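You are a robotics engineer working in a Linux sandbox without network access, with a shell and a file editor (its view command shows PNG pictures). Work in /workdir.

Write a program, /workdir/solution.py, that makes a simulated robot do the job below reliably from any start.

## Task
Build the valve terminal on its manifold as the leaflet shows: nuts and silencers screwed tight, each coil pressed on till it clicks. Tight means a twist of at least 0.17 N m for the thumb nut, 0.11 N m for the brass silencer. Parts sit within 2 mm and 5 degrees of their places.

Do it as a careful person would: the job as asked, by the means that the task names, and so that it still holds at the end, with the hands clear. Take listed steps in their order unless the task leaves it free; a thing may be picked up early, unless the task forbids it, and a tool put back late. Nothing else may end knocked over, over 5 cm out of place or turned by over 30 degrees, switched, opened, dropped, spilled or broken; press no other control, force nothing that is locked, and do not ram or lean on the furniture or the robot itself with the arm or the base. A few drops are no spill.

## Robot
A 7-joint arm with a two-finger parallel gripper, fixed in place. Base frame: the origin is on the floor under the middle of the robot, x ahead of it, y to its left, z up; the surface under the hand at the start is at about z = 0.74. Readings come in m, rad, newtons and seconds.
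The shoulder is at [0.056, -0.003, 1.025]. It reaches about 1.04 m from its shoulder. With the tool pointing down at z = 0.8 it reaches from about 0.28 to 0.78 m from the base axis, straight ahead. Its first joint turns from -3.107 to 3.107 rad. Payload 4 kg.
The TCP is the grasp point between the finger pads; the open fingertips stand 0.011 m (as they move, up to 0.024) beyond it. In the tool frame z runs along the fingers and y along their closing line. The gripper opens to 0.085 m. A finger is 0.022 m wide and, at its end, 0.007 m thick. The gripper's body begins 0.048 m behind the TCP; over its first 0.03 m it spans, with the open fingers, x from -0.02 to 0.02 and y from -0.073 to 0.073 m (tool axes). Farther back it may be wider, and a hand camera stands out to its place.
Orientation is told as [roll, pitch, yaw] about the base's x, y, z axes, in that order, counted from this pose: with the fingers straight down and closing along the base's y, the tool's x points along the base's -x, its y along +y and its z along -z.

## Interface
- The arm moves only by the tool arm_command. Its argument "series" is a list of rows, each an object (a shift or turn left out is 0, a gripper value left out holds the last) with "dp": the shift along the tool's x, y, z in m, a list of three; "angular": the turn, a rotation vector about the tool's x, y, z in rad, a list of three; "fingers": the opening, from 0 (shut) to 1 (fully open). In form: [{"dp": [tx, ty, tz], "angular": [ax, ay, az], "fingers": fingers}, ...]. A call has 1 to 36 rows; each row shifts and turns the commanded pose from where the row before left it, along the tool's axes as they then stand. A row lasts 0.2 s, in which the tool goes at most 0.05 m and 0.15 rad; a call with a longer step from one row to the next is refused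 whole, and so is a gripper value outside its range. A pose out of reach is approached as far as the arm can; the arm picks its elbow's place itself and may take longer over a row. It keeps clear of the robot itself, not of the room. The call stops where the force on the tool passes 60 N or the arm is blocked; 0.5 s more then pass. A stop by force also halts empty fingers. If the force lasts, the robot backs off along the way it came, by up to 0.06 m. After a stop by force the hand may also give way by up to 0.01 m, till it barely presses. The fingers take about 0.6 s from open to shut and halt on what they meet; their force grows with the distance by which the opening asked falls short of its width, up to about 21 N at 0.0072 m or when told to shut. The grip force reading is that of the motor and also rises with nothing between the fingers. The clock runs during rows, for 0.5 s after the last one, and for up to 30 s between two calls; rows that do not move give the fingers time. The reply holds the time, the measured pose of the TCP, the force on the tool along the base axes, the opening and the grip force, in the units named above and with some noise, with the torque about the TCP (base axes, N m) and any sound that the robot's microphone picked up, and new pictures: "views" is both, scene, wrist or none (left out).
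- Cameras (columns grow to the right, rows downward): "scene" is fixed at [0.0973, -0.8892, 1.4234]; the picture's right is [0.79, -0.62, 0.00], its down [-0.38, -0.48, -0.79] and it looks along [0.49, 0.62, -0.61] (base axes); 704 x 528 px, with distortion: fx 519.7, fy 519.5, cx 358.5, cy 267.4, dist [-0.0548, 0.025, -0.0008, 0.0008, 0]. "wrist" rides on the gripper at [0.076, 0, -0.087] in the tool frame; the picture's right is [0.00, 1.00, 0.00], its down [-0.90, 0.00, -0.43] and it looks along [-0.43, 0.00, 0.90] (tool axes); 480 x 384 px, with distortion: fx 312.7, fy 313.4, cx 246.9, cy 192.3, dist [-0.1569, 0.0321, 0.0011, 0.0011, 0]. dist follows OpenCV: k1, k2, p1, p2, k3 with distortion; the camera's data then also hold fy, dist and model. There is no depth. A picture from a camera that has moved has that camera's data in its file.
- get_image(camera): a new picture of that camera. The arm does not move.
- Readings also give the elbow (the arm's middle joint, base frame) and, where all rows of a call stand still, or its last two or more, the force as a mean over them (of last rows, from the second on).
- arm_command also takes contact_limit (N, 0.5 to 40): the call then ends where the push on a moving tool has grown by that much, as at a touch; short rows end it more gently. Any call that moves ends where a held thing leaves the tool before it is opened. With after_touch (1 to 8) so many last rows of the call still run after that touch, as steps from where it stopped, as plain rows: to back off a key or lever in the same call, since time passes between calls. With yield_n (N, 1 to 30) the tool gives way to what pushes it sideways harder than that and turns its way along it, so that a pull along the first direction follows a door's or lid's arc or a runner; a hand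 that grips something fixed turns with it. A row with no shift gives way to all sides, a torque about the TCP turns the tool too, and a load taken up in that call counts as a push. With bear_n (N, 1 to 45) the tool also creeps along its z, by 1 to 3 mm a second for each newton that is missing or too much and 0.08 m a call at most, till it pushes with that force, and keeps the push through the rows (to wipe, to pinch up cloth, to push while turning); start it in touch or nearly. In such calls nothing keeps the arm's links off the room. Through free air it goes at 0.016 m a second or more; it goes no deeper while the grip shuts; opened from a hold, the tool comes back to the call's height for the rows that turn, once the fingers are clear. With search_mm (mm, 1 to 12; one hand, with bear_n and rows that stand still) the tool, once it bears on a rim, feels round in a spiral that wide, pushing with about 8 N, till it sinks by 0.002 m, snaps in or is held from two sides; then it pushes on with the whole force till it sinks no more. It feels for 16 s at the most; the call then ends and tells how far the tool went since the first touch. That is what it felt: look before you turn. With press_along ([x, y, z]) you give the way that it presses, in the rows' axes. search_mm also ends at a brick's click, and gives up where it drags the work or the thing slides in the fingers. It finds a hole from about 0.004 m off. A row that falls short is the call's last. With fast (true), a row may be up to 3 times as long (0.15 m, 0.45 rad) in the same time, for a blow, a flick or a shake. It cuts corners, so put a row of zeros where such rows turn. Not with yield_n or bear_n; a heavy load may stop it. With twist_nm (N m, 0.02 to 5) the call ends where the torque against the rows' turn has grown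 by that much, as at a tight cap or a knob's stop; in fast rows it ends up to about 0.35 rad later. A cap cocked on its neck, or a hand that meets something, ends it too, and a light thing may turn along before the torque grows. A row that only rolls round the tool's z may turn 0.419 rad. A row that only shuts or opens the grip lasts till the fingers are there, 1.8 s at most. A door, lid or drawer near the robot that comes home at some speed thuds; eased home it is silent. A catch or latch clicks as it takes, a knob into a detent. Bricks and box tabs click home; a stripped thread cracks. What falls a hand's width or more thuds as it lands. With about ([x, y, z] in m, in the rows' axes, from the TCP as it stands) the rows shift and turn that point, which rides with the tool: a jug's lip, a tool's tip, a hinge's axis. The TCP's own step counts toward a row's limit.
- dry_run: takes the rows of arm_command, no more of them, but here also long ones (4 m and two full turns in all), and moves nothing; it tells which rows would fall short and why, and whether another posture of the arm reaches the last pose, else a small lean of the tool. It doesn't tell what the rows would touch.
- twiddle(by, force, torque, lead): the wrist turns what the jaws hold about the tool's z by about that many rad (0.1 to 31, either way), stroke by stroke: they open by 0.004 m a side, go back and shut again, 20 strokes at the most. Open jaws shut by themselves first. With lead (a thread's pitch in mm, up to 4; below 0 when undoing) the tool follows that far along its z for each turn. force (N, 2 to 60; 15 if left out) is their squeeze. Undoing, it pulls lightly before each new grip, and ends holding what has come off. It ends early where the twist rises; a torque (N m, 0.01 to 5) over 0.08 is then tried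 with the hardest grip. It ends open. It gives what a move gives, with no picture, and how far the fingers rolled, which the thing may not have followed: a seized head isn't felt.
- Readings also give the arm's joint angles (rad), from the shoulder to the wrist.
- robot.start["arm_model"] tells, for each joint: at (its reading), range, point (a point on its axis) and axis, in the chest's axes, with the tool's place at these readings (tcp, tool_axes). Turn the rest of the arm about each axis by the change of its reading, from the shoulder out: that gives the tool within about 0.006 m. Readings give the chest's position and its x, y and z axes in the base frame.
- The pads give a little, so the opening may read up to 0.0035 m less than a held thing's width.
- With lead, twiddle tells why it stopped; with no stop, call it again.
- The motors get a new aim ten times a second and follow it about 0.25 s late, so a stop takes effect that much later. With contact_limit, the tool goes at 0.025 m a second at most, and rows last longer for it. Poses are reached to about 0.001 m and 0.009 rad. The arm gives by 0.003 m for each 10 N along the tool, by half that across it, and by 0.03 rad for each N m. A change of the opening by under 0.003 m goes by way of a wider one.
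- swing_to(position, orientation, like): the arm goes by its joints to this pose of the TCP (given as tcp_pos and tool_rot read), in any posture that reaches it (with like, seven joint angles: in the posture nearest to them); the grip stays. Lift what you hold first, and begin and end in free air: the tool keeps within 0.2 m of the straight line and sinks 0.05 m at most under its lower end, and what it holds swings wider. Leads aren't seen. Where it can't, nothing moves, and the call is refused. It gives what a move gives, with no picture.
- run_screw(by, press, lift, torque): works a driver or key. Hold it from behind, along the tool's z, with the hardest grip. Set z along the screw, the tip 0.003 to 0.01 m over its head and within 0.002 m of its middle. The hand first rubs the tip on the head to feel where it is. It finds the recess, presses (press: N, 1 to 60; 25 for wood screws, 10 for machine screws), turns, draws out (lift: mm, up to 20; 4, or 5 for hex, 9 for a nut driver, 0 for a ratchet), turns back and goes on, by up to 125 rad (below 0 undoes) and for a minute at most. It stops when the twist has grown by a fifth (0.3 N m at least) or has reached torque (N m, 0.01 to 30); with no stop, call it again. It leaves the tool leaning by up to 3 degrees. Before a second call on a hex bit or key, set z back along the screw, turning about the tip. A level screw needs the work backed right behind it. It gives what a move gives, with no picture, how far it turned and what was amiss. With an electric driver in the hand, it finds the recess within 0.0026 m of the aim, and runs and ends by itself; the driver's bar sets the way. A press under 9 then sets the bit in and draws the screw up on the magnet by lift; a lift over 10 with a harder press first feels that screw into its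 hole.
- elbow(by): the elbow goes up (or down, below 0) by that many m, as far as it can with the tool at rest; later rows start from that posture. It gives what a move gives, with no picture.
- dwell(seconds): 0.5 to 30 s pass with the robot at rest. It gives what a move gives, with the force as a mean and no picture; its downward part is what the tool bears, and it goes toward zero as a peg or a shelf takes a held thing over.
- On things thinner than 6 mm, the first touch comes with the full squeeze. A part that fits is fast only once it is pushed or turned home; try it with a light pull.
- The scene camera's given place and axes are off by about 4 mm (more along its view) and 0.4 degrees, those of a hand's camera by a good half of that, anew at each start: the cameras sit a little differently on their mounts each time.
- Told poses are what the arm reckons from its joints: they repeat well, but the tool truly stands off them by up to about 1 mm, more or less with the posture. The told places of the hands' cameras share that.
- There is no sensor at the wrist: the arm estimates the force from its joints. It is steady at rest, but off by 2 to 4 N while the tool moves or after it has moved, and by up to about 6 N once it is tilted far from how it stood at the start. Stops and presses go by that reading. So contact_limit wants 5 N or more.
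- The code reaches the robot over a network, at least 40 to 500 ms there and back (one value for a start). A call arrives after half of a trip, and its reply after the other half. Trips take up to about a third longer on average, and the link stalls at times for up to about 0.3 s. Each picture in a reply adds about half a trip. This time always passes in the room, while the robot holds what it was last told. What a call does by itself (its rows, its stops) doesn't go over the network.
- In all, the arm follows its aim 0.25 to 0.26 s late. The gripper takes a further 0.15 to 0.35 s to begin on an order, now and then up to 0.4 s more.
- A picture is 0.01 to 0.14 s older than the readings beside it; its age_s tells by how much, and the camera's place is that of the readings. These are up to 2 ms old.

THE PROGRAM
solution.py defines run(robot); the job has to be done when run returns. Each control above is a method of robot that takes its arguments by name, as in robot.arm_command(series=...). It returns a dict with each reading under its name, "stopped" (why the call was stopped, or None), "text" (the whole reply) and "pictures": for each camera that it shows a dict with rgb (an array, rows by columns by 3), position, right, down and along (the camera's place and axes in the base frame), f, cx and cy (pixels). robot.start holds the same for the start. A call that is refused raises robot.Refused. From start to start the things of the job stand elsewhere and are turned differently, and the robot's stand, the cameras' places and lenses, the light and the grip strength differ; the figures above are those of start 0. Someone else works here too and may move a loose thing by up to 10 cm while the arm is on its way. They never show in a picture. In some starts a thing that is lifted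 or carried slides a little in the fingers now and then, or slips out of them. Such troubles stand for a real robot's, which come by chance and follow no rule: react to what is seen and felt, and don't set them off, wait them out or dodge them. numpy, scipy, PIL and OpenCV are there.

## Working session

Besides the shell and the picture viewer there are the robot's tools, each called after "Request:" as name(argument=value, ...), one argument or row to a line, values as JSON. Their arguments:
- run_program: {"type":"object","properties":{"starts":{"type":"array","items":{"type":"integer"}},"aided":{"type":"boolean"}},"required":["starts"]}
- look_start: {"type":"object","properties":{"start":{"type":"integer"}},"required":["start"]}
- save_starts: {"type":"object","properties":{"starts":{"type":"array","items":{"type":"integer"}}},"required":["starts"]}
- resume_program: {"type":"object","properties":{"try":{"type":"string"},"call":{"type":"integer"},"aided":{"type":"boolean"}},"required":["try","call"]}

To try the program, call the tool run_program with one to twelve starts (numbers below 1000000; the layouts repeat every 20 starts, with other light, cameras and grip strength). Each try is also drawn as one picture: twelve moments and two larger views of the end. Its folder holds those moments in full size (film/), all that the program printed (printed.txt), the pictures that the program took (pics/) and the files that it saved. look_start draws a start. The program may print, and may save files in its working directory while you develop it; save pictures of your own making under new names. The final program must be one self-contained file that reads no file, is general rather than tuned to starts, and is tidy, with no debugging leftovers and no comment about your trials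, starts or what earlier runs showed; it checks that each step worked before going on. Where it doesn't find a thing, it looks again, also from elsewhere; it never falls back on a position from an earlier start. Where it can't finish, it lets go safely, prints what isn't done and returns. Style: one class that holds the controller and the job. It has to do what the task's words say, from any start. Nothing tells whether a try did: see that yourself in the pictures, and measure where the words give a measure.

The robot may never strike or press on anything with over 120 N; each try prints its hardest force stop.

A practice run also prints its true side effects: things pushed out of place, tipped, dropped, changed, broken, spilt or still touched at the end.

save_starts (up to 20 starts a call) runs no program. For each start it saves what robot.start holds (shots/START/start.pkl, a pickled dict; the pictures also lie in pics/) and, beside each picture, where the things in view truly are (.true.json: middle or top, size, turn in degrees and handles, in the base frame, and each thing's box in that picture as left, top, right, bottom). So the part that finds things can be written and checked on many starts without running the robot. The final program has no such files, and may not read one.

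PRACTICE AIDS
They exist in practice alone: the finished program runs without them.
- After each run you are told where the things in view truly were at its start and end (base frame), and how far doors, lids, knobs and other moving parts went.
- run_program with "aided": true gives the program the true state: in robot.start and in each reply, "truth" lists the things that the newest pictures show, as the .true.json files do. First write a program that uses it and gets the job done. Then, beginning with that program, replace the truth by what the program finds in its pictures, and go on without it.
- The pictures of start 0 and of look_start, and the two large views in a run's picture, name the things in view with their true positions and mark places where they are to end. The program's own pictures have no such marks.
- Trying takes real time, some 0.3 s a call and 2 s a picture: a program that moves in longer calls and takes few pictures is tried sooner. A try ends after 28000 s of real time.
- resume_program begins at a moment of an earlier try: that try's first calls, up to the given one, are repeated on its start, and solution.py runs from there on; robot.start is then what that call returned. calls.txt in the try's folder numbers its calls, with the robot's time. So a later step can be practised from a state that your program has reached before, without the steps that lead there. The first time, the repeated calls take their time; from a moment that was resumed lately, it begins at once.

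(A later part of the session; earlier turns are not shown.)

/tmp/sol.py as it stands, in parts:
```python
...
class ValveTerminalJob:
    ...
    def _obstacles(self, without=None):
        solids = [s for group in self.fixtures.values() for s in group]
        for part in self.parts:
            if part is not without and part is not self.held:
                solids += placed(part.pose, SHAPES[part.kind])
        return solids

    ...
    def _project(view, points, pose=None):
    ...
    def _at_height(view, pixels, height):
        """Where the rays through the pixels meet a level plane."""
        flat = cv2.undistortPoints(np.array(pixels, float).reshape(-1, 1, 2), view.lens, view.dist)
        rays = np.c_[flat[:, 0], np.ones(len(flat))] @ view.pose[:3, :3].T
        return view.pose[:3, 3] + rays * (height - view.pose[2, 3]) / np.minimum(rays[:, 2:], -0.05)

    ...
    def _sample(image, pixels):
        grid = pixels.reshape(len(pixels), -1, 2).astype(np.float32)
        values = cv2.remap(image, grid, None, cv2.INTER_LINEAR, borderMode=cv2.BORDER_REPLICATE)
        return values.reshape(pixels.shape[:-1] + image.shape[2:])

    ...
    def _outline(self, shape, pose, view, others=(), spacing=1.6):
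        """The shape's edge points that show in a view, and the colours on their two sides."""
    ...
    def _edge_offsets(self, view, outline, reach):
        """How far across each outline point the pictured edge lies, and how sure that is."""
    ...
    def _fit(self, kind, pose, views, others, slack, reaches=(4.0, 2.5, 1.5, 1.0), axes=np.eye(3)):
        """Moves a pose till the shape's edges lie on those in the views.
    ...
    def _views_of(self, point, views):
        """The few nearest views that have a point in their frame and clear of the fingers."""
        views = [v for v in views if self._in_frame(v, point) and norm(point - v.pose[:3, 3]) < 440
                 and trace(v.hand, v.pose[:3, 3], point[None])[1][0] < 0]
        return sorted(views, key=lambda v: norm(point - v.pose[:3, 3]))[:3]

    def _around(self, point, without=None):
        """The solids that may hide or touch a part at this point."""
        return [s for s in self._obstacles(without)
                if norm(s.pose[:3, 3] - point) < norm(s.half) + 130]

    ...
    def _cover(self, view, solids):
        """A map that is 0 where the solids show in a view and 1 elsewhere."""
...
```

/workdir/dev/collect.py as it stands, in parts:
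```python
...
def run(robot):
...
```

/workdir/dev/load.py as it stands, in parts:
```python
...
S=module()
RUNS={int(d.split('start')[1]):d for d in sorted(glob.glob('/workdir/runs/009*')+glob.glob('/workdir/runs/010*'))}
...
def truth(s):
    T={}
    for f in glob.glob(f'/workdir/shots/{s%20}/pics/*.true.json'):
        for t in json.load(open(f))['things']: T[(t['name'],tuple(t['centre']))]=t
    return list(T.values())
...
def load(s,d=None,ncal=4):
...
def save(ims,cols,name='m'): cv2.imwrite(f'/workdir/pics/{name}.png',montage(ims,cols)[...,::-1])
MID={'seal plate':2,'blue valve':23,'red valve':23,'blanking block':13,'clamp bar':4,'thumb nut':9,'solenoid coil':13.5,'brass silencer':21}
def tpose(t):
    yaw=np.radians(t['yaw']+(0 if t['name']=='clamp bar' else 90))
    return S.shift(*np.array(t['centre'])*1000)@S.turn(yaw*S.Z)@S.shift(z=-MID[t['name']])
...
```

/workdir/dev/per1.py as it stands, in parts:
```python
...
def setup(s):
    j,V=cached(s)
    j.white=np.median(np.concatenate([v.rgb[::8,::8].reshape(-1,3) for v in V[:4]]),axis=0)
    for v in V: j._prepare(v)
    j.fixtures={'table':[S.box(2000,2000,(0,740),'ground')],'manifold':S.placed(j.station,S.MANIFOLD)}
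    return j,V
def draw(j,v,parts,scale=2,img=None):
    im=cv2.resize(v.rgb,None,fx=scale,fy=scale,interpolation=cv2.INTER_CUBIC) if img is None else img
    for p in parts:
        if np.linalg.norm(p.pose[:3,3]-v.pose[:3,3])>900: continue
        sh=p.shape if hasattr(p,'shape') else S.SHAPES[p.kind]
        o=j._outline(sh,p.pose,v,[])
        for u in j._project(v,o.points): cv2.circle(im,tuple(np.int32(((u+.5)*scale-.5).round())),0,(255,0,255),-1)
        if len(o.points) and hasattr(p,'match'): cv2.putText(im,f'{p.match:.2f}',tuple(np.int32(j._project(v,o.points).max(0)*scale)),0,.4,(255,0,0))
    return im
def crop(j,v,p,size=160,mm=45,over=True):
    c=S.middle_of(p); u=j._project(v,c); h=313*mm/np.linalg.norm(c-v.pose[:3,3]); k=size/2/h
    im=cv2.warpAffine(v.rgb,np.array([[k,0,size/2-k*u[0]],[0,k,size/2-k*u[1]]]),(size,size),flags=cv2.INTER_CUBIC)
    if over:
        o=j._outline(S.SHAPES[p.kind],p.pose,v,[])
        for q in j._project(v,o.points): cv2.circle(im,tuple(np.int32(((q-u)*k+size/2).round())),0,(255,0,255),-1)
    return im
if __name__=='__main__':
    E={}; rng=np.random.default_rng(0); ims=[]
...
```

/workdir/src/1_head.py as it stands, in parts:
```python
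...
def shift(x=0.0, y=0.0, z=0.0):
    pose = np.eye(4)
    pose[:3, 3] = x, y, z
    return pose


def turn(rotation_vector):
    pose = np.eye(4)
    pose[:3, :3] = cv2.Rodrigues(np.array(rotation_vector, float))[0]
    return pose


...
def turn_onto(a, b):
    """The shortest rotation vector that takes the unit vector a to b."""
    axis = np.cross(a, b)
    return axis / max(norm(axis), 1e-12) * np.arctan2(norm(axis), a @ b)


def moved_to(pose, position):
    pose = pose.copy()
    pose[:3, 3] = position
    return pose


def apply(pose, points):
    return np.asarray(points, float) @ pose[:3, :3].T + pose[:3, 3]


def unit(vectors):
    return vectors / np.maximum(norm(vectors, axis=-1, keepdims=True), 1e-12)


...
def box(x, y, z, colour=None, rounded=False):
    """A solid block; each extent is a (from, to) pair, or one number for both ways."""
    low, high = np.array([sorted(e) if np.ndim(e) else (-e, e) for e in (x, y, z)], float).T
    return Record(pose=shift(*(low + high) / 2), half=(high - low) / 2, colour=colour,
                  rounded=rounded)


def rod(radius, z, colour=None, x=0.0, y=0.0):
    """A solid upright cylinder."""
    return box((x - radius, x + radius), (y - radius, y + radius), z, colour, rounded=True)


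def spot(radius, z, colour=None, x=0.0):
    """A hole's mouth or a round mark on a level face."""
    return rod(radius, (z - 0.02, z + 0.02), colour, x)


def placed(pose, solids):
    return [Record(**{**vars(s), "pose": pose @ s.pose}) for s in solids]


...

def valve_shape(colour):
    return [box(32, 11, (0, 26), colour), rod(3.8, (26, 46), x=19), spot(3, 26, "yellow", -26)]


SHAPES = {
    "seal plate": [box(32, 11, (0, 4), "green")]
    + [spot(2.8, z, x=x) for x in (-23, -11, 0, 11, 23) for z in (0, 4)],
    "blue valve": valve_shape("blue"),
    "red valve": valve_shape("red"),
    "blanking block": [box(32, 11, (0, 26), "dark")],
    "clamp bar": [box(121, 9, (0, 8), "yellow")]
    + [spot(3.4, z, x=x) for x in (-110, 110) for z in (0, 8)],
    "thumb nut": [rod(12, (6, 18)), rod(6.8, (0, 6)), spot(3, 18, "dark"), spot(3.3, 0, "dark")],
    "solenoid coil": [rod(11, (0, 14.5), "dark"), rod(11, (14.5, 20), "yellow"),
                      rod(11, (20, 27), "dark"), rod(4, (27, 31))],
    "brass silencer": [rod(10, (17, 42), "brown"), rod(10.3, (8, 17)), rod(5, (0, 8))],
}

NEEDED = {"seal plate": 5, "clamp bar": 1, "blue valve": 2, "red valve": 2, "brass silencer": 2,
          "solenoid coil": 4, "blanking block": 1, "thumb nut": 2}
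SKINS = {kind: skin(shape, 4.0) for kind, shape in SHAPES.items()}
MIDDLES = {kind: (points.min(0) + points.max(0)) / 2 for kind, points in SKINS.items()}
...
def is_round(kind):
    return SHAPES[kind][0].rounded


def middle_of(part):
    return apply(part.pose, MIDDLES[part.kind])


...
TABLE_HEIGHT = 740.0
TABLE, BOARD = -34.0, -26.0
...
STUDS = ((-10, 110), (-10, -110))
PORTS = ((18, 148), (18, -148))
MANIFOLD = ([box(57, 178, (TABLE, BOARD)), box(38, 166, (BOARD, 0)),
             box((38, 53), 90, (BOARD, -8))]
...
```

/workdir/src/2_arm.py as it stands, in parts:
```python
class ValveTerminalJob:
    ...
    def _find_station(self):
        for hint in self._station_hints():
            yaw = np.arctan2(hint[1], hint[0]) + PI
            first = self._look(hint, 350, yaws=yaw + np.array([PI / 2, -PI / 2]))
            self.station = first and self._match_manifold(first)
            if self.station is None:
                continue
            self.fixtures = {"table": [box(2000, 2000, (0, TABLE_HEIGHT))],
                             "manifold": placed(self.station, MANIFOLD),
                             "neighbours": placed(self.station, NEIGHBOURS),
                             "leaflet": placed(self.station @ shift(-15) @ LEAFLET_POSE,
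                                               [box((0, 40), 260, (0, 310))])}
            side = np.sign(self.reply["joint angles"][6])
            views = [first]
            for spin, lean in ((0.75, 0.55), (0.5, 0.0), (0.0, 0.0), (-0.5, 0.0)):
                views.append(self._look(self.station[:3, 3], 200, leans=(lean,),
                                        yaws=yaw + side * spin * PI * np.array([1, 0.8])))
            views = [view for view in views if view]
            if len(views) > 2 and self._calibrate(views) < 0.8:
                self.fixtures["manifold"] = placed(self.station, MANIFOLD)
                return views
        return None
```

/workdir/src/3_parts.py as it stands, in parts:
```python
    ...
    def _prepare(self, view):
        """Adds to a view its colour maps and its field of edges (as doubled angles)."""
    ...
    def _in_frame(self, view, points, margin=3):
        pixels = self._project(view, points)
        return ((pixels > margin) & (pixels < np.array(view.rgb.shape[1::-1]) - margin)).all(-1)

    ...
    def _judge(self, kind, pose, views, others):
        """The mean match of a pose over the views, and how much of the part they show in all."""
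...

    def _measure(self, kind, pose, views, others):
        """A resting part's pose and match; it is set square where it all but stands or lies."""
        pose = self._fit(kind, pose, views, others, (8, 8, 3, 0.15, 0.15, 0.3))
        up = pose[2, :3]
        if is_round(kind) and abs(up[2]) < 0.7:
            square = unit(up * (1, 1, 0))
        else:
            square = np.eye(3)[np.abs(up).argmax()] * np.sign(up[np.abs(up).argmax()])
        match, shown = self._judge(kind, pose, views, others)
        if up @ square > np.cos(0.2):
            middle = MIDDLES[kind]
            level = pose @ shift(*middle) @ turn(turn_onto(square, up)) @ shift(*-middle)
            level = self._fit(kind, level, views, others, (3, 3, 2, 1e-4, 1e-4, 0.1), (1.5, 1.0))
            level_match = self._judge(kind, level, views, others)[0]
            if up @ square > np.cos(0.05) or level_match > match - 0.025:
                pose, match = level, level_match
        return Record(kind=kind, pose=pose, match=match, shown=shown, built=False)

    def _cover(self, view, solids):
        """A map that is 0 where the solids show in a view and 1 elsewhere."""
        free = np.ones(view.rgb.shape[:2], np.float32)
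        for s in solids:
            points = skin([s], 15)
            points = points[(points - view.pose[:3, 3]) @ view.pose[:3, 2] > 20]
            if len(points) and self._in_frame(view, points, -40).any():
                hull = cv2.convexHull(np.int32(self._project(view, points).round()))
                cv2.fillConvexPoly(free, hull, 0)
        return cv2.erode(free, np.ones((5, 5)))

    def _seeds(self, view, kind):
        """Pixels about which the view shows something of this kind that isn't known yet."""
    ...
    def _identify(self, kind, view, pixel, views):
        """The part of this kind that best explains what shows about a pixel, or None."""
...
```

```bash
cd /workdir/dev; cat > per2.py <<'E'
from per1 import *
ims=[]; seen={}; OFF={}
for s in (1,2,6,11,13,14):
    j,V=setup(s)
    for t in truth(s):
        if t['name'] not in MID or t['tilt']>0: continue
        P=tpose(t); k=t['name']; c=S.apply(P,S.MIDDLES[k]); vs=j._views_of(c,V)[:3]
        if k=='solenoid coil': P[2,3]=round((P[2,3]-740)/8)*8+740
        if len(vs)<2: continue
        pose=j._fit(k,P,vs,j._around(c),(2,2,1e-3,1e-4,1e-4,.1),(1.5,1,1))
        p=S.Record(kind=k,pose=pose)
        for v in vs:
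            if np.linalg.norm(v.pose[:3,3]-c)>270: continue
            o=j._outline(S.SHAPES[k],pose,v,j._around(c)+v.hand)
            if not len(o.points): continue
            f,w=j._edge_offsets(v,o,1.0)
            L=S.apply(np.linalg.inv(pose),o.points); A=o.across@pose[:3,:3]
            for l,a,ff,ww,s0,s1 in zip(L,A,f,w,*o.sides):
                if ww<.15: continue
                if s0==s1: continue
                inner,outer,sg=(s0,s1,1) if (s1=='' or (s0!='' and s0<s1)) else (s1,s0,-1)
                z=round(l[2]*2)/2; zs={round(b.pose[2,3]+e*b.half[2],1) for b in S.SHAPES[k] for e in(-1,1)}
                zz=[q for q in zs if abs(q-l[2])<.1]
                key=(k.replace('blue ','').replace('red ',''),inner.replace('blue','c').replace('red','c'),outer.replace('blue','c').replace('red','c'),'z%g'%zz[0] if zz else 'side', 'end' if not S.is_round(k) and abs(abs(l[0])-S.SHAPES[k][0].half[0])<.1 else '')
                OFF.setdefault(key,[]).append(sg*ff)
        if seen.setdefault(k,0)<3 and np.linalg.norm(vs[0].pose[:3,3]-c)<230 and k!='clamp bar' and (k!='seal plate' or s>6):
            seen[k]+=1; mm=18 if S.is_round(k) else 40
            ims+=[crop(j,vs[0],p,260,mm,False),crop(j,vs[0],p,260,mm)]
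for k in sorted(OFF):
    if len(OFF[k])>25: print(k,len(OFF[k]),np.percentile(OFF[k],[25,50,75]))
save(ims,6)
E
python per2.py
```

```text
('blanking block', 'dark', '', 'side', 'end') 226 [-0.56 -0.41 -0.18]
('blanking block', 'dark', '', 'z0', '') 224 [-0.12 -0.03  0.06]
('blanking block', 'dark', '', 'z0', 'end') 41 [-0.78 -0.14 -0.04]
('blanking block', 'dark', '', 'z26', '') 391 [-0.31 -0.06  0.14]
('blanking block', 'dark', '', 'z26', 'end') 188 [-0.35 -0.16  0.03]
('clamp bar', 'metal', 'yellow', 'z8', '') 70 [0.05 0.16 0.29]
('clamp bar', 'yellow', '', 'side', 'end') 53 [-0.96 -0.66 -0.42]
('clamp bar', 'yellow', '', 'z0', '') 804 [-0.77 -0.45 -0.19]
('clamp bar', 'yellow', '', 'z8', '') 2365 [-0.22 -0.1   0.01]
('clamp bar', 'yellow', '', 'z8', 'end') 186 [-0.39 -0.19 -0.09]
('seal plate', 'green', '', 'side', 'end') 124 [-1.1  -0.83 -0.36]
('seal plate', 'green', '', 'z0', '') 1036 [-0.4  -0.2  -0.02]
('seal plate', 'green', '', 'z0', 'end') 167 [-0.88 -0.22 -0.01]
('seal plate', 'green', '', 'z4', '') 2390 [-0.12 -0.04  0.05]
('seal plate', 'green', '', 'z4', 'end') 662 [-0.35 -0.09  0.04]
('seal plate', 'green', 'metal', 'z4', '') 235 [-0.11  0.02  0.15]
('solenoid coil', 'dark', '', 'side', '') 715 [-0.62 -0.32 -0.13]
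('solenoid coil', 'dark', '', 'z0', '') 549 [-0.28 -0.14 -0.01]
('solenoid coil', 'dark', '', 'z14.5', '') 190 [-1.02 -0.81 -0.64]
('solenoid coil', 'dark', '', 'z20', '') 316 [-0.54 -0.38 -0.25]
('solenoid coil', 'dark', '', 'z27', '') 823 [-0.66 -0.43 -0.18]
('solenoid coil', 'dark', 'metal', 'side', '') 129 [-0.15 -0.    0.13]
('solenoid coil', 'dark', 'metal', 'z27', '') 166 [0.44 0.74 1.05]
('solenoid coil', 'dark', 'metal', 'z31', '') 354 [-0.26 -0.15 -0.04]
('solenoid coil', 'dark', 'yellow', 'z14.5', '') 779 [-0.3  -0.16 -0.03]
('solenoid coil', 'dark', 'yellow', 'z20', '') 792 [-0.3  -0.08  0.06]
('thumb nut', 'dark', 'metal', 'z18', '') 368 [0.03 0.12 0.24]
('thumb nut', 'metal', '', 'side', '') 305 [-0.66 -0.46 -0.24]
('thumb nut', 'metal', '', 'z18', '') 664 [-0.44 -0.3  -0.17]
('thumb nut', 'metal', '', 'z6', '') 251 [-0.63 -0.38 -0.2 ]
('valve', 'c', '', 'side', 'end') 838 [-0.55 -0.39 -0.2 ]
('valve', 'c', '', 'z0', '') 861 [-0.31 -0.12  0.06]
('valve', 'c', '', 'z0', 'end') 145 [-0.27 -0.09  0.04]
('valve', 'c', '', 'z26', '') 1157 [-0.41 -0.22 -0.08]
('valve', 'c', '', 'z26', 'end') 466 [-0.36 -0.19 -0.06]
('valve', 'c', 'metal', 'side', '') 226 [-0.42 -0.11  0.55]
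('valve', 'c', 'metal', 'z46', '') 48 [-0.38  0.28  0.56]
('valve', 'c', 'yellow', 'z26', '') 336 [-0.13  0.06  0.23]
('valve', 'metal', '', 'side', '') 44 [0.02 0.35 0.61]
('valve', 'metal', '', 'z46', '') 123 [-0.65 -0.53 -0.32]
('valve', 'metal', 'c', 'side', '') 287 [-0.4   0.28  0.49]
('valve', 'metal', 'c', 'z46', '') 60 [-0.59  0.09  0.44]
```

View /workdir/pics/m.png

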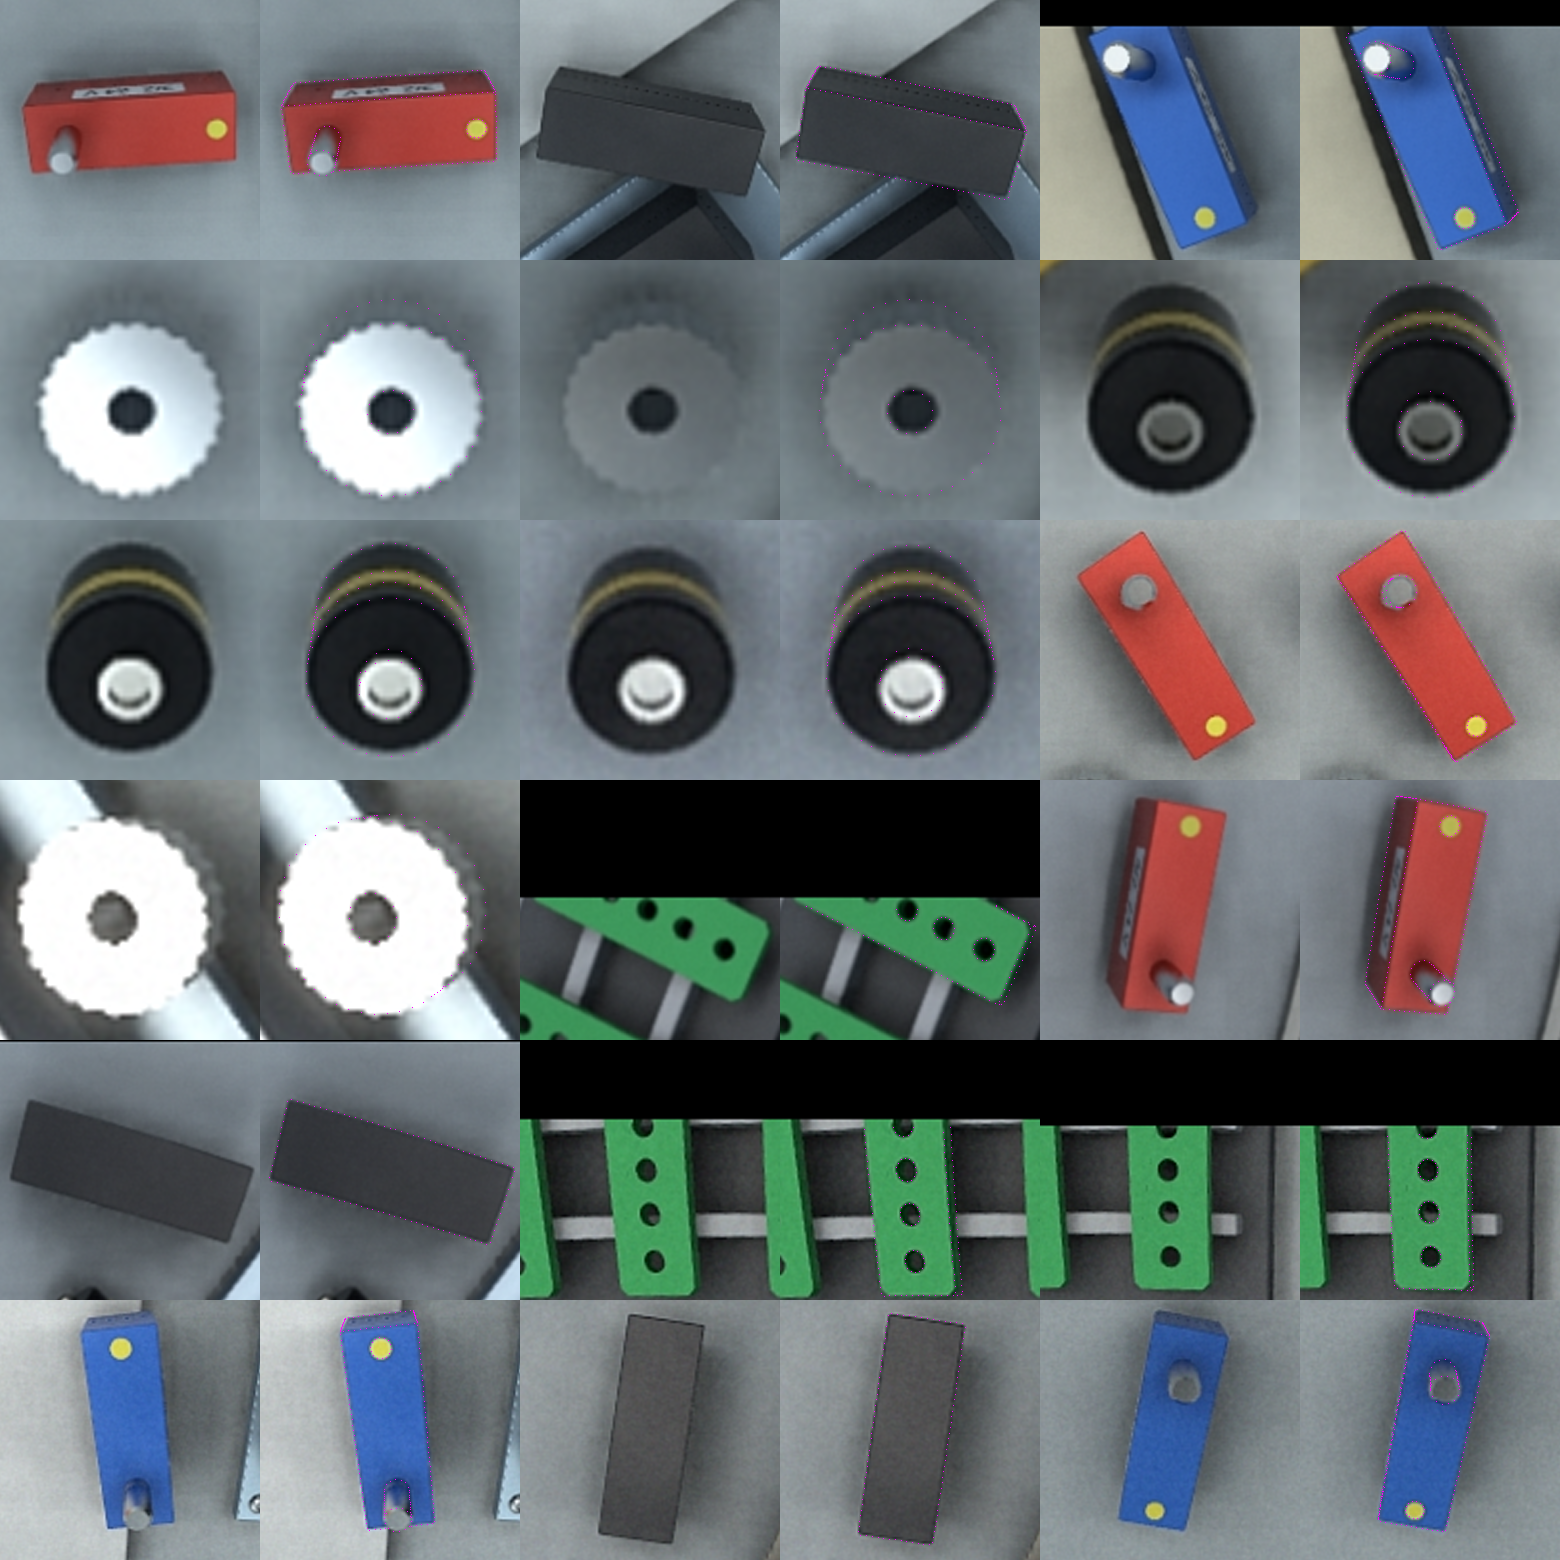

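```bash
cd /workdir && python - <<'E'
s=open('src/1_head.py').read()
a=s.index('def valve_shape'); b=s.index('NEEDED =')
s=s[:a]+'''def valve_shape(colour):
    return [box(31.8, 10.8, (0, 26), colour), rod(3.6, (26, 46), x=19), spot(3, 26, "yellow", -26)]


SHAPES = {
    "seal plate": [box(31.9, 10.9, (0, 4), "green")]
    + [spot(2.8, z, x=x) for x in (-23, -11, 0, 11, 23) for z in (0, 4)],
    "blue valve": valve_shape("blue"),
    "red valve": valve_shape("red"),
    "blanking block": [box(31.85, 10.9, (0, 26), "dark")],
    "clamp bar": [box(120.8, 8.85, (0, 8), "yellow")]
    + [spot(3.5, z, x=x) for x in (-110, 110) for z in (0, 8)],
    "thumb nut": [rod(11.7, (6, 18)), rod(6.8, (0, 6)), spot(3.1, 18, "dark"), spot(3.3, 0, "dark")],
    "solenoid coil": [rod(10.7, (0, 14.5), "dark"), rod(10.8, (14.5, 20), "yellow"),
                      rod(10.65, (20, 27), "dark"), rod(4.1, (27, 31))],
    "brass silencer": [rod(10, (17, 42), "brown"), rod(10.3, (8, 17)), rod(5, (0, 8))],
}
'''+s[b:]
a=s.index('MANIFOLD = (')
s=s[:a]+'''MANIFOLD = ([box(57, 178, (TABLE, BOARD), "ground"), box(38, 130, (BOARD, 0)),
             box(38, (130, 166), (BOARD, 0), "dark"), box(38, (-166, -130), (BOARD, 0), "dark"),
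             box((38, 56), 90, (-21, -9), "blue")]
            + [box((x - 2.5, x + 2.5), (y - 2.5, y + 2.5), (0, 12))
               for y in PLACES for x in (-23, 23)]
            + [rod(4, (BOARD, BOARD + 1), x=x, y=y) for x in (-48, 48) for y in (-170, 170)]
            + [rod(3.5, (0, 48), x=x, y=y) for x, y in STUDS])
NEIGHBOURS = [box((-110, 170), (-900, -470), (TABLE, 0), "mixed"),
              box((70, 170), (-900, -480), (TABLE, 90), "mixed")]

# The leaflet in its own frame, the rack in that of its seal plates and the board in the bar's.
LEAFLET = [box((0, 3), 207.5, (0, 300), "mixed")]
LEAFLET_POSE = shift(205, 0, TABLE) @ turn(0.524 * Y)
LEAFLET_ROOM = [box((-6, 90), 216, (0, 305), "mixed")]
RACK = [box(40, 106, (-16, -8), "dark"), box(17, 104, (-8, -0.5))]
FITTINGS_BOARD = ([box(125, (-158, 22), (-18, -10), "ground")]
                  + [box((x - 4, x + 4), 17, (-10, -0.5)) for x in (-70, 70)]
                  + [rod(10, (-10, -2), x=x, y=-77) for x in (-80, -35)])
'''
open('src/1_head.py','w').write(s)

s=open('src/3_parts.py').read()
a=s.index('    def _measure'); b=s.index('    def _cover')
s=s[:a]+'''    def _measure(self, kind, pose, views, others):
        """A resting part's pose and match; it is set square where it all but stands or lies."""
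        pose = self._fit(kind, pose, views, others, (8, 8, 3, 0.12, 0.12, 0.3))
        match, shown = self._judge(kind, pose, views, others)
        up = pose[2, :3]
        if is_round(kind) and abs(up[2]) < 0.7:
            square = unit(up * (1, 1, 0))
        else:
            square = np.eye(3)[np.abs(up).argmax()] * np.sign(up[np.abs(up).argmax()])
        if up @ square > np.cos(0.4):
            middle = MIDDLES[kind]
            level = pose @ shift(*middle) @ turn(turn_onto(square, up)) @ shift(*-middle)
            level = self._fit(kind, level, views, others, (5, 5, 3, 1e-4, 1e-4, 0.1), (2.5, 1.5, 1.0))
            drops = self.station[2, 3] + np.array([TABLE, BOARD]) - apply(level, SKINS[kind])[:, 2].min()
            drop = drops[np.abs(drops).argmin()]
            if abs(drop) < 4:
                level = self._fit(kind, shift(z=drop) @ level, views, others,
                                  (3, 3, 1e-3, 1e-4, 1e-4, 0.1), (1.5, 1.0))
            level_match = self._judge(kind, level, views, others)[0]
            if up @ square > np.cos(0.05) or level_match > match - 0.03:
                pose, match = level, level_match
        return Record(kind=kind, pose=pose, match=match, shown=shown, built=False)

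'''+s[b:]
s+='''
    def _discover(self, kind, views):
        """Adds the parts of a kind that the views show and that weren't known."""
        for view in views:
            for pixel in self._seeds(view, kind):
                spot_seen = self._at_height(view, pixel, TABLE_HEIGHT + 12)
                part = self._identify(kind, view, pixel, views)
                if part and part.match > FAIR_MATCH[kind]:
                    self.parts.append(part)

    def _recheck(self, views):
        """Measures the loose parts in the views again and forgets those that are gone."""
        for part in [p for p in self.parts if not p.built and p is not self.held]:
            seeing = self._views_of(middle_of(part), views)
            others = self._around(middle_of(part), part)
            if self._judge(part.kind, part.pose, seeing, others)[1] > 0.7:
                fresh = self._measure(part.kind, part.pose, seeing, others)
                if fresh.match < FAIR_MATCH[part.kind]:
                    self.parts.remove(part)
                elif fresh.shown > 1.3 or norm(middle_of(fresh) - middle_of(part)) > 4:
                    part.pose, part.match = fresh.pose, fresh.match

    def _observe(self, views):
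        self._recheck(views)
        for kind in NEEDED:
            self._discover(kind, views)

    def _locate_leaflet(self, views):
        """Slides and turns the leaflet's outline to where the views show most of it."""
        def pose_at(x, y, yaw):
            return self.station @ shift(x, y) @ moved_to(turn(yaw * Z) @ LEAFLET_POSE, LEAFLET_POSE[:3, 3])

        sheet = np.concatenate([np.linspace((0, -207.5, 0), (0, 207.5, 0), 60)] + [
            np.linspace((0, y, 5), (0, y, 295), 60) for y in (-207.5, 207.5)])
        ways = np.repeat([Y, Z, Z], 60, axis=0)

        def support(place):
            pose, total = pose_at(*place), 0.0
            points = apply(pose, sheet)
            for view in views:
                pixels = self._project(view, points)
                along = unit(self._project(view, points + ways @ pose[:3, :3].T) - pixels)
                doubled = np.c_[along[:, 1] ** 2 - along[:, 0] ** 2, -2 * along.prod(1)]
                agreement = (self._sample(view.wide_edges, pixels) * doubled).sum(1)
                total += agreement[self._in_frame(view, points)].sum()
            return total

        place = np.zeros(3)
        for _ in range(2):
            place = max((np.r_[x, place[1], yaw] for x in np.arange(-20, 21, 2.5)
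                         for yaw in np.arange(-0.09, 0.091, 0.015)), key=support)
            place = max((np.r_[place[0], y, place[2]] for y in np.arange(-70, 71, 2.0)), key=support)
        self.fixtures["leaflet"] = placed(pose_at(*place), LEAFLET_ROOM)
        return pose_at(*place)
'''
s=s.replace("                spot_seen = self._at_height(view, pixel, TABLE_HEIGHT + 12)\n","")
open('src/3_parts.py','w').write(s)
s=open('src/1_head.py').read()
s=s.replace('SKINS = {','FAIR_MATCH = {kind: 0.5 for kind in NEEDED}\nSKINS = {')
open('src/1_head.py','w').write(s)
E
cd dev; cat > per3.py <<'E'
from per1 import *
ims=[]
for s in sorted(RUNS):
    j,V=setup(s); V=V[:15]; j._prepare(j.scene)
    t0=time.time()
    vs=[v for v in V if j._in_frame(v,S.apply(j.station,[[215,-200,-20],[215,200,-20],[215,0,-20]])).any()]
    P=j._locate_leaflet(vs+[j.scene]); L=np.linalg.inv(j.station)@P
    print(s,len(vs),L[:3,3],np.degrees(np.arctan2(-L[0,1],L[1,1])).round(1),S.apply(P,[0,0,150]),round(time.time()-t0,1))
    p=S.Record(shape=S.LEAFLET,pose=P)
    if s in (0,2,9,11,14,16): ims+=[draw(j,V[8],[p],1),draw(j,V[11],[p],1)]
save(ims,4)
E
python per3.py; python per1.py
```

```text
0 5 [200.  48. -34.] -3.4 [ 835.39 -147.51  870.23] 1.1
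1 4 [212.5  58.  -34. ] 0.9 [847.64 219.48 869.74] 0.9
2 5 [210.   2. -34.] 0.0 [845.11 161.26 869.79] 0.8
3 6 [215. -70. -34.] -0.0 [849.77 139.7  869.82] 1.2
6 5 [190.  -0. -34.] 1.7 [824.68 213.12 869.74] 1.1
9 7 [200. -22. -34.] -0.9 [ 582.38 -669.78  870.08] 1.8
10 7 [200. -62. -34.] -1.7 [836.61  45.18 869.99] 1.1
11 5 [197.5 -34.  -34. ] 0.9 [832.8  177.34 870.03] 1.0
13 5 [197.5 -12.  -34. ] 3.4 [882.8  102.36 870.  ] 0.8
14 8 [205.  16. -34.] -0.9 [889.75 175.84 869.69] 2.3
16 9 [202.5  12.  -34. ] -0.9 [836.97 120.97 869.66] 1.5
1 seal plate [ 0.7  -1.   -1.73  0.    0.49  0.76  0.1 ]
2 blanking block [ 1.39  1.14 -0.09  0.   -0.31  0.76  0.04]
6 thumb nut [ 0.62 -0.11  0.6   8.17  1.93  0.49  0.04]
11 clamp bar [ 2.16  0.88  0.57  7.93 -0.18  0.9   0.09]
13 thumb nut [-1.91 -1.3   0.15 13.27 -4.01  0.8   0.03]
14 clamp bar [ 0.45  3.04 -1.99  0.    0.1   0.82  0.08]
seal plate 30 mean [ 0.14  0.35 -0.08  0.    0.11  0.75  0.08] std [0.46 0.4  0.46 0.   0.24 0.02 0.01]
red valve 10 mean [ 0.21  0.25 -0.02  0.   -0.21  0.81  0.07] std [0.6  0.42 0.14 0.   0.47 0.03 0.01]
blanking block 5 mean [ 0.31  0.42 -0.02  0.   -0.12  0.72  0.05] std [0.74 0.56 0.14 0.   0.25 0.05 0.01]
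blue valve 7 mean [ 0.07  0.37 -0.06  0.    0.01  0.79  0.07] std [0.39 0.6  0.12 0.   0.42 0.05 0.01]
clamp bar 6 mean [ 0.66  0.7  -0.1   1.32 -0.06  0.84  0.07] std [0.7  1.13 0.91 2.96 0.18 0.06 0.01]
thumb nut 10 mean [ 0.05 -0.08  0.03  2.14 -0.29  0.72  0.04] std [0.75 0.62 0.23 4.44 2.48 0.09 0.01]
solenoid coil 12 mean [0.21 0.01 0.44 0.   0.45 0.76 0.05] std [0.5  0.57 0.12 0.   1.63 0.05 0.01]
```

```bash
cd /workdir/dev; sed -i 's/if s in (0,2,9,11,14,16): ims+=.*/if s in (0,3,6,10): ims+=[draw(j,V[8],[p],1),draw(j,V[11],[p],1),draw(j,V[0],[p],1),cv2.resize(draw(j,j.scene,[S.Record(shape=S.LEAFLET,pose=P)],1),(480,384))]/; s/^for s in sorted(RUNS)/for s in (0,3,6,10)/' per3.py; sed -i 's/>900: continue/>2900: continue/; s/cv2.circle(im,tuple(np.int32(((u+.5)\*scale-.5).round())),0,(255,0,255),-1)/cv2.circle(im,tuple(np.int32(((u+.5)*scale-.5).round())),0,(255,0,255),-1)/' per1.py; python per3.py; python - <<'E'
import json,glob
for f in sorted(glob.glob('/workdir/shots/*/pics/*.true.json')):
    for t in json.load(open(f))['things']:
        if 'terminal leaflet' in t['name']: print(f.split('/')[3],t['centre'],t['size'],t['yaw'],t['tilt'],t['foot_top_z'])
E
```

```text
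0 5 [200.  48. -34.] -3.4 [ 835.39 -147.51  870.23] 1.1
3 6 [215. -70. -34.] -0.0 [849.77 139.7  869.82] 1.3
6 5 [190.  -0. -34.] 1.7 [824.68 213.12 869.74] 1.3
10 7 [200. -62. -34.] -1.7 [836.61  45.18 869.99] 1.6
```

View /workdir/pics/m.png

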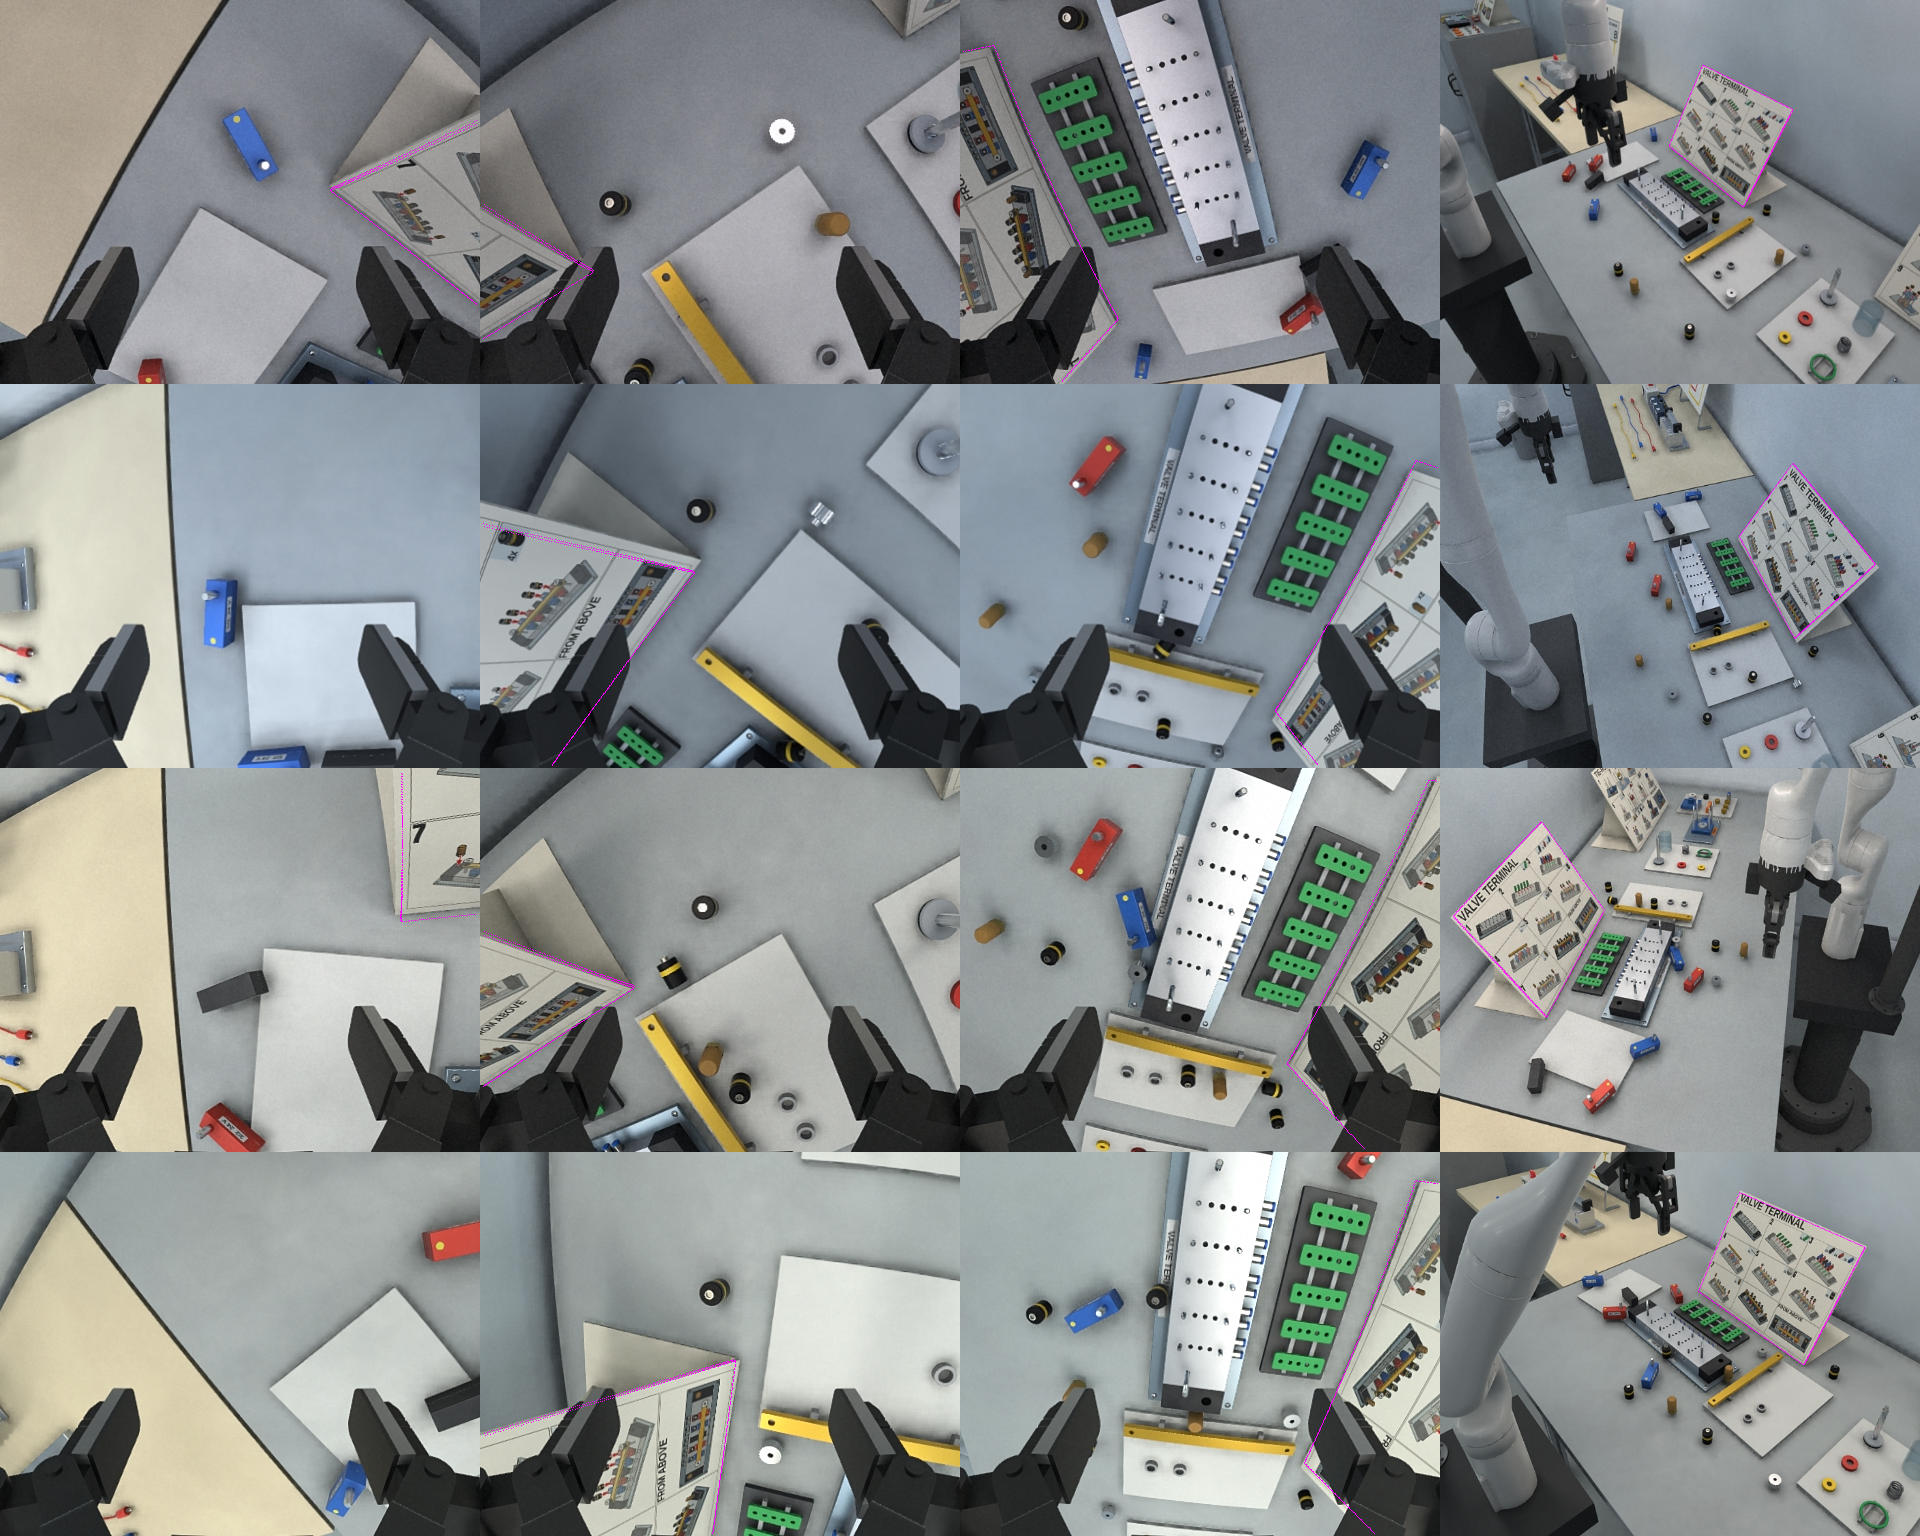

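```bash
cd /workdir && python - <<'E'
s=open('src/3_parts.py').read()
s=s.replace("for x in np.arange(-20, 21, 2.5)","for x in np.arange(-30, 31, 2.5)").replace("np.arange(-70, 71, 2.0)","np.arange(-120, 121, 2.0)")
s=s.replace("level_match > match - 0.03:","level_match > match - (0.07 if is_round(kind) else 0.03):")
s+='''
    def _take_stock(self, views, scene):
        """Maps the fixtures and the loose parts from the first round of views."""
        self._locate_leaflet(views + [scene])
        self._discover("seal plate", views)
        seals = [p.pose for p in self.parts if p.pose[2, 3] > TABLE_HEIGHT + 12]
        if len(seals) > 1:
            seals.sort(key=lambda pose: pose[:3, 3] @ self.station[:3, 1])
            row = seals[-1][:3, 3] - seals[0][:3, 3]
            rack = shift(*(seals[0][:3, 3] + row / 2)) @ turn(np.arctan2(-row[0], row[1]) * Z)
            self.fixtures["rack"] = placed(rack, RACK)
        self._discover("clamp bar", views)
        for bar in (p.pose for p in self.parts if p.kind == "clamp bar"):
            length = bar[:3, 0] * np.sign(bar[:3, 0] @ self.station[:3, 0])
            board = shift(*bar[:2, 3], TABLE_HEIGHT + 18) @ turn(np.arctan2(length[1], length[0]) * Z)
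            self.fixtures["board"] = placed(board, FITTINGS_BOARD)
        for kind in NEEDED:
            self._discover(kind, views)
'''
open('src/3_parts.py','w').write(s)
E
cd dev; cat > per4.py <<'E'
from per1 import *
import sys
from multiprocessing import Pool
def one(s):
    ims=[]; out=[]
    j,V=setup(s); V=V[:15]; j._prepare(j.scene); j.fixtures['neighbours']=S.placed(j.station,S.NEIGHBOURS)
    log=[]; orig=j._identify
    def ident(k,v,px,vs):
        p=orig(k,v,px,vs)
        if p and p.match<=S.FAIR_MATCH[k]: log.append(p)
        return p
    j._identify=ident
    t0=time.time(); j._take_stock(V,j.scene); dt=time.time()-t0
    T=[t for t in truth(s) if t['name'] in MID]
    line=f'{s} {dt:.0f}s '
    for k,n in S.NEEDED.items():
        P=[p for p in j.parts if p.kind==k]; rej=[p.match for p in log if p.kind==k]
        line+=f'| {k[:5]} {len(P)}{"" if len(P)==n else "!!"} {min([p.match for p in P],default=0):.2f}/{max(rej,default=0):.2f}'
        for p in P:
            c=S.middle_of(p); ts=[t for t in T if t['name']==k]
            t=min(ts,key=lambda t:np.linalg.norm(np.array(t['centre'])*1000-c),default=None); e=np.linalg.norm(np.array(t['centre'])*1000-c) if t else 999
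            tilt=np.degrees(np.arccos(np.clip(p.pose[2,2],-1,1)))
            bad=False
            if e<30:
                bad= e>3.5 or abs(tilt-t['tilt'])>5 or ('valve' in k and p.pose[:3,0]@tpose(t)[:3,0]<.9)
                if bad: out.append(f'   {k} {c.round()} err {e:.1f} tilt {tilt:.0f}/{t["tilt"]} m {p.match:.2f}')
            if bad or (e>=30 and (len(P)>n or tilt>5 or p.match<.6)):
                im=crop(j,j._views_of(c,V)[0],p,130,30 if S.is_round(k) else 45); cv2.putText(im,f'{s} {k[:6]} {p.match:.2f}',(2,10),0,.4,(255,0,0)); ims.append(im)
        for t in T:
            if t['name']==k and not any(np.linalg.norm(np.array(t['centre'])*1000-S.middle_of(p))<30 for p in P): out.append(f'   MISSED {k} {t["centre"]} {t["tilt"]}')
    pickle.dump((j.parts,j.fixtures),open(f'/tmp/map{s}.pkl','wb'))
    return '\n'.join([line]+out),ims
if __name__=='__main__':
    cv2.setNumThreads(1)
    ims=[]
    with Pool(2) as P:
        for o,i in P.imap(one,[int(a) for a in sys.argv[1:]] or sorted(RUNS)): print(o); ims+=i
    if ims: save(ims,12)
E
export OMP_NUM_THREADS=1 OPENBLAS_NUM_THREADS=1; time python per4.py
```

```text
Still running in the background as job /tmp/bash_jobs.1000/47ee78100164 (pid 2404).
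```

```bash
cat /tmp/bash_jobs.1000/47ee78100164/stdout; ps aux --sort=-%cpu | head -5 | cut -c1-150; kill -- -$(cat /tmp/bash_jobs.1000/47ee78100164/pid); cd /workdir/dev; export OMP_NUM_THREADS=1 OPENBLAS_NUM_THREADS=1; timeout 250 python - <<'E'
import cProfile,pstats
from per4 import *
cProfile.run('print(one(0)[0])','/tmp/p')
pstats.Stats('/tmp/p').sort_stats('cumtime').print_stats(18)
E
```

```text
USER       PID %CPU %MEM    VSZ   RSS TTY      STAT START   TIME COMMAND
root         1  0.3  0.3  65816 13168 ?        S<Ll 12:24   0:16 /process_api --firecracker-init --addr 0.0.0.0:2024 --max-ws-buffer-size 32768 --bloc
0 248s | seal  5 0.74/0.27| clamp 1 0.76/0.00| blue  2 0.83/0.00| red v 2 0.66/0.10| brass 2 0.83/0.40| solen 5!! 0.57/0.28| blank 1 0.77/0.34| thumb 10!! 0.51/0.49
   clamp bar [ 609. -413.  762.] err 14.4 tilt 0/0 m 0.76
   red valve [494. 113. 771.] err 1.0 tilt 0/0 m 0.66
   solenoid coil [ 788. -406.  756.] err 3.3 tilt 164/0 m 0.85
   solenoid coil [ 783. -411.  756.] err 5.9 tilt 180/0 m 0.57
   thumb nut [ 501. -557.  759.] err 6.1 tilt 36/0 m 0.70
   MISSED thumb nut [0.754, -0.572, 0.749] 0
Wed Dec 23 13:55:11 2026    /tmp/p

         98138390 function calls (98079501 primitive calls) in 248.546 seconds

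   Ordered by: cumulative time
   List reduced from 384 to 18 due to restriction <18>

   ncalls  tottime  percall  cumtime  percall filename:lineno(function)
        1    0.000    0.000  248.546  248.546 {built-in method builtins.exec}
        1    0.001    0.001  248.546  248.546 <string>:1(<module>)
        1    0.004    0.004  248.545  248.545 /workdir/dev/per4.py:4(one)
        1    0.000    0.000  247.663  247.663 /tmp/sol.py:919(_take_stock)
       10    0.008    0.001  242.143   24.214 /tmp/sol.py:866(_discover)
     6489    0.021    0.000  239.289    0.037 /workdir/dev/per4.py:8(ident)
     6489    0.741    0.000  239.268    0.037 /tmp/sol.py:825(_identify)
     2358    0.143    0.000  177.004    0.075 /tmp/sol.py:768(_measure)
    77979    4.938    0.000  165.068    0.002 /tmp/sol.py:657(_outline)
     5420    3.678    0.001  147.134    0.027 /tmp/sol.py:717(_fit)
   237871   68.517    0.000   83.123    0.000 /tmp/sol.py:113(trace)
    77979   25.412    0.000   58.587    0.001 /tmp/sol.py:132(edges)
     3942    0.106    0.000   29.445    0.007 /tmp/sol.py:747(_judge)
    47578    9.273    0.000   27.409    0.001 /tmp/sol.py:695(_edge_offsets)
    28585   12.098    0.000   26.038    0.001 /tmp/sol.py:673(_match)
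   244362   15.449    0.000   25.837    0.000 /tmp/sol.py:452(_project)
  6520080   13.017    0.000   13.017    0.000 {method 'reduce' of 'numpy.ufunc' objects}
   107754    1.111    0.000   11.626    0.000 /tmp/sol.py:653(_in_frame)
```

```bash
cd /workdir/dev; export OMP_NUM_THREADS=1 OPENBLAS_NUM_THREADS=1; cat > per5.py <<'E'
from per1 import *
s=int(sys.argv[1])
j,V=setup(s); V=V[:15]; parts,j.fixtures=pickle.load(open(f'/tmp/map{s}.pkl','rb'))
j.parts=[p for p in parts if p.kind!='thumb nut']
ims=[]
for v in V[0:1]+V[8:15]:
    im=v.rgb.copy(); free=j._cover(v,[x for x in j._obstacles() if x.colour!='ground']+v.hand); im[free==0]//=2
    for k,c in (('thumb nut',(255,0,0)),('solenoid coil',(0,255,0)),('blanking block',(0,0,255))):
        sd=j._seeds(v,k); print(k,len(sd),end='; ')
        for p in sd: cv2.circle(im,tuple(int(a) for a in p),4,c,1)
    print(); ims.append(im)
save(ims,4)
E
timeout 100 python per5.py 0
```

```text
thumb nut 68; solenoid coil 3; blanking block 2; 
thumb nut 51; solenoid coil 7; blanking block 3; 
thumb nut 68; solenoid coil 4; blanking block 3; 
thumb nut 75; solenoid coil 1; blanking block 0; 
thumb nut 50; solenoid coil 4; blanking block 2; 
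thumb nut 60; solenoid coil 3; blanking block 2; 
thumb nut 34; solenoid coil 5; blanking block 2; 
thumb nut 47; solenoid coil 7; blanking block 3; 
```

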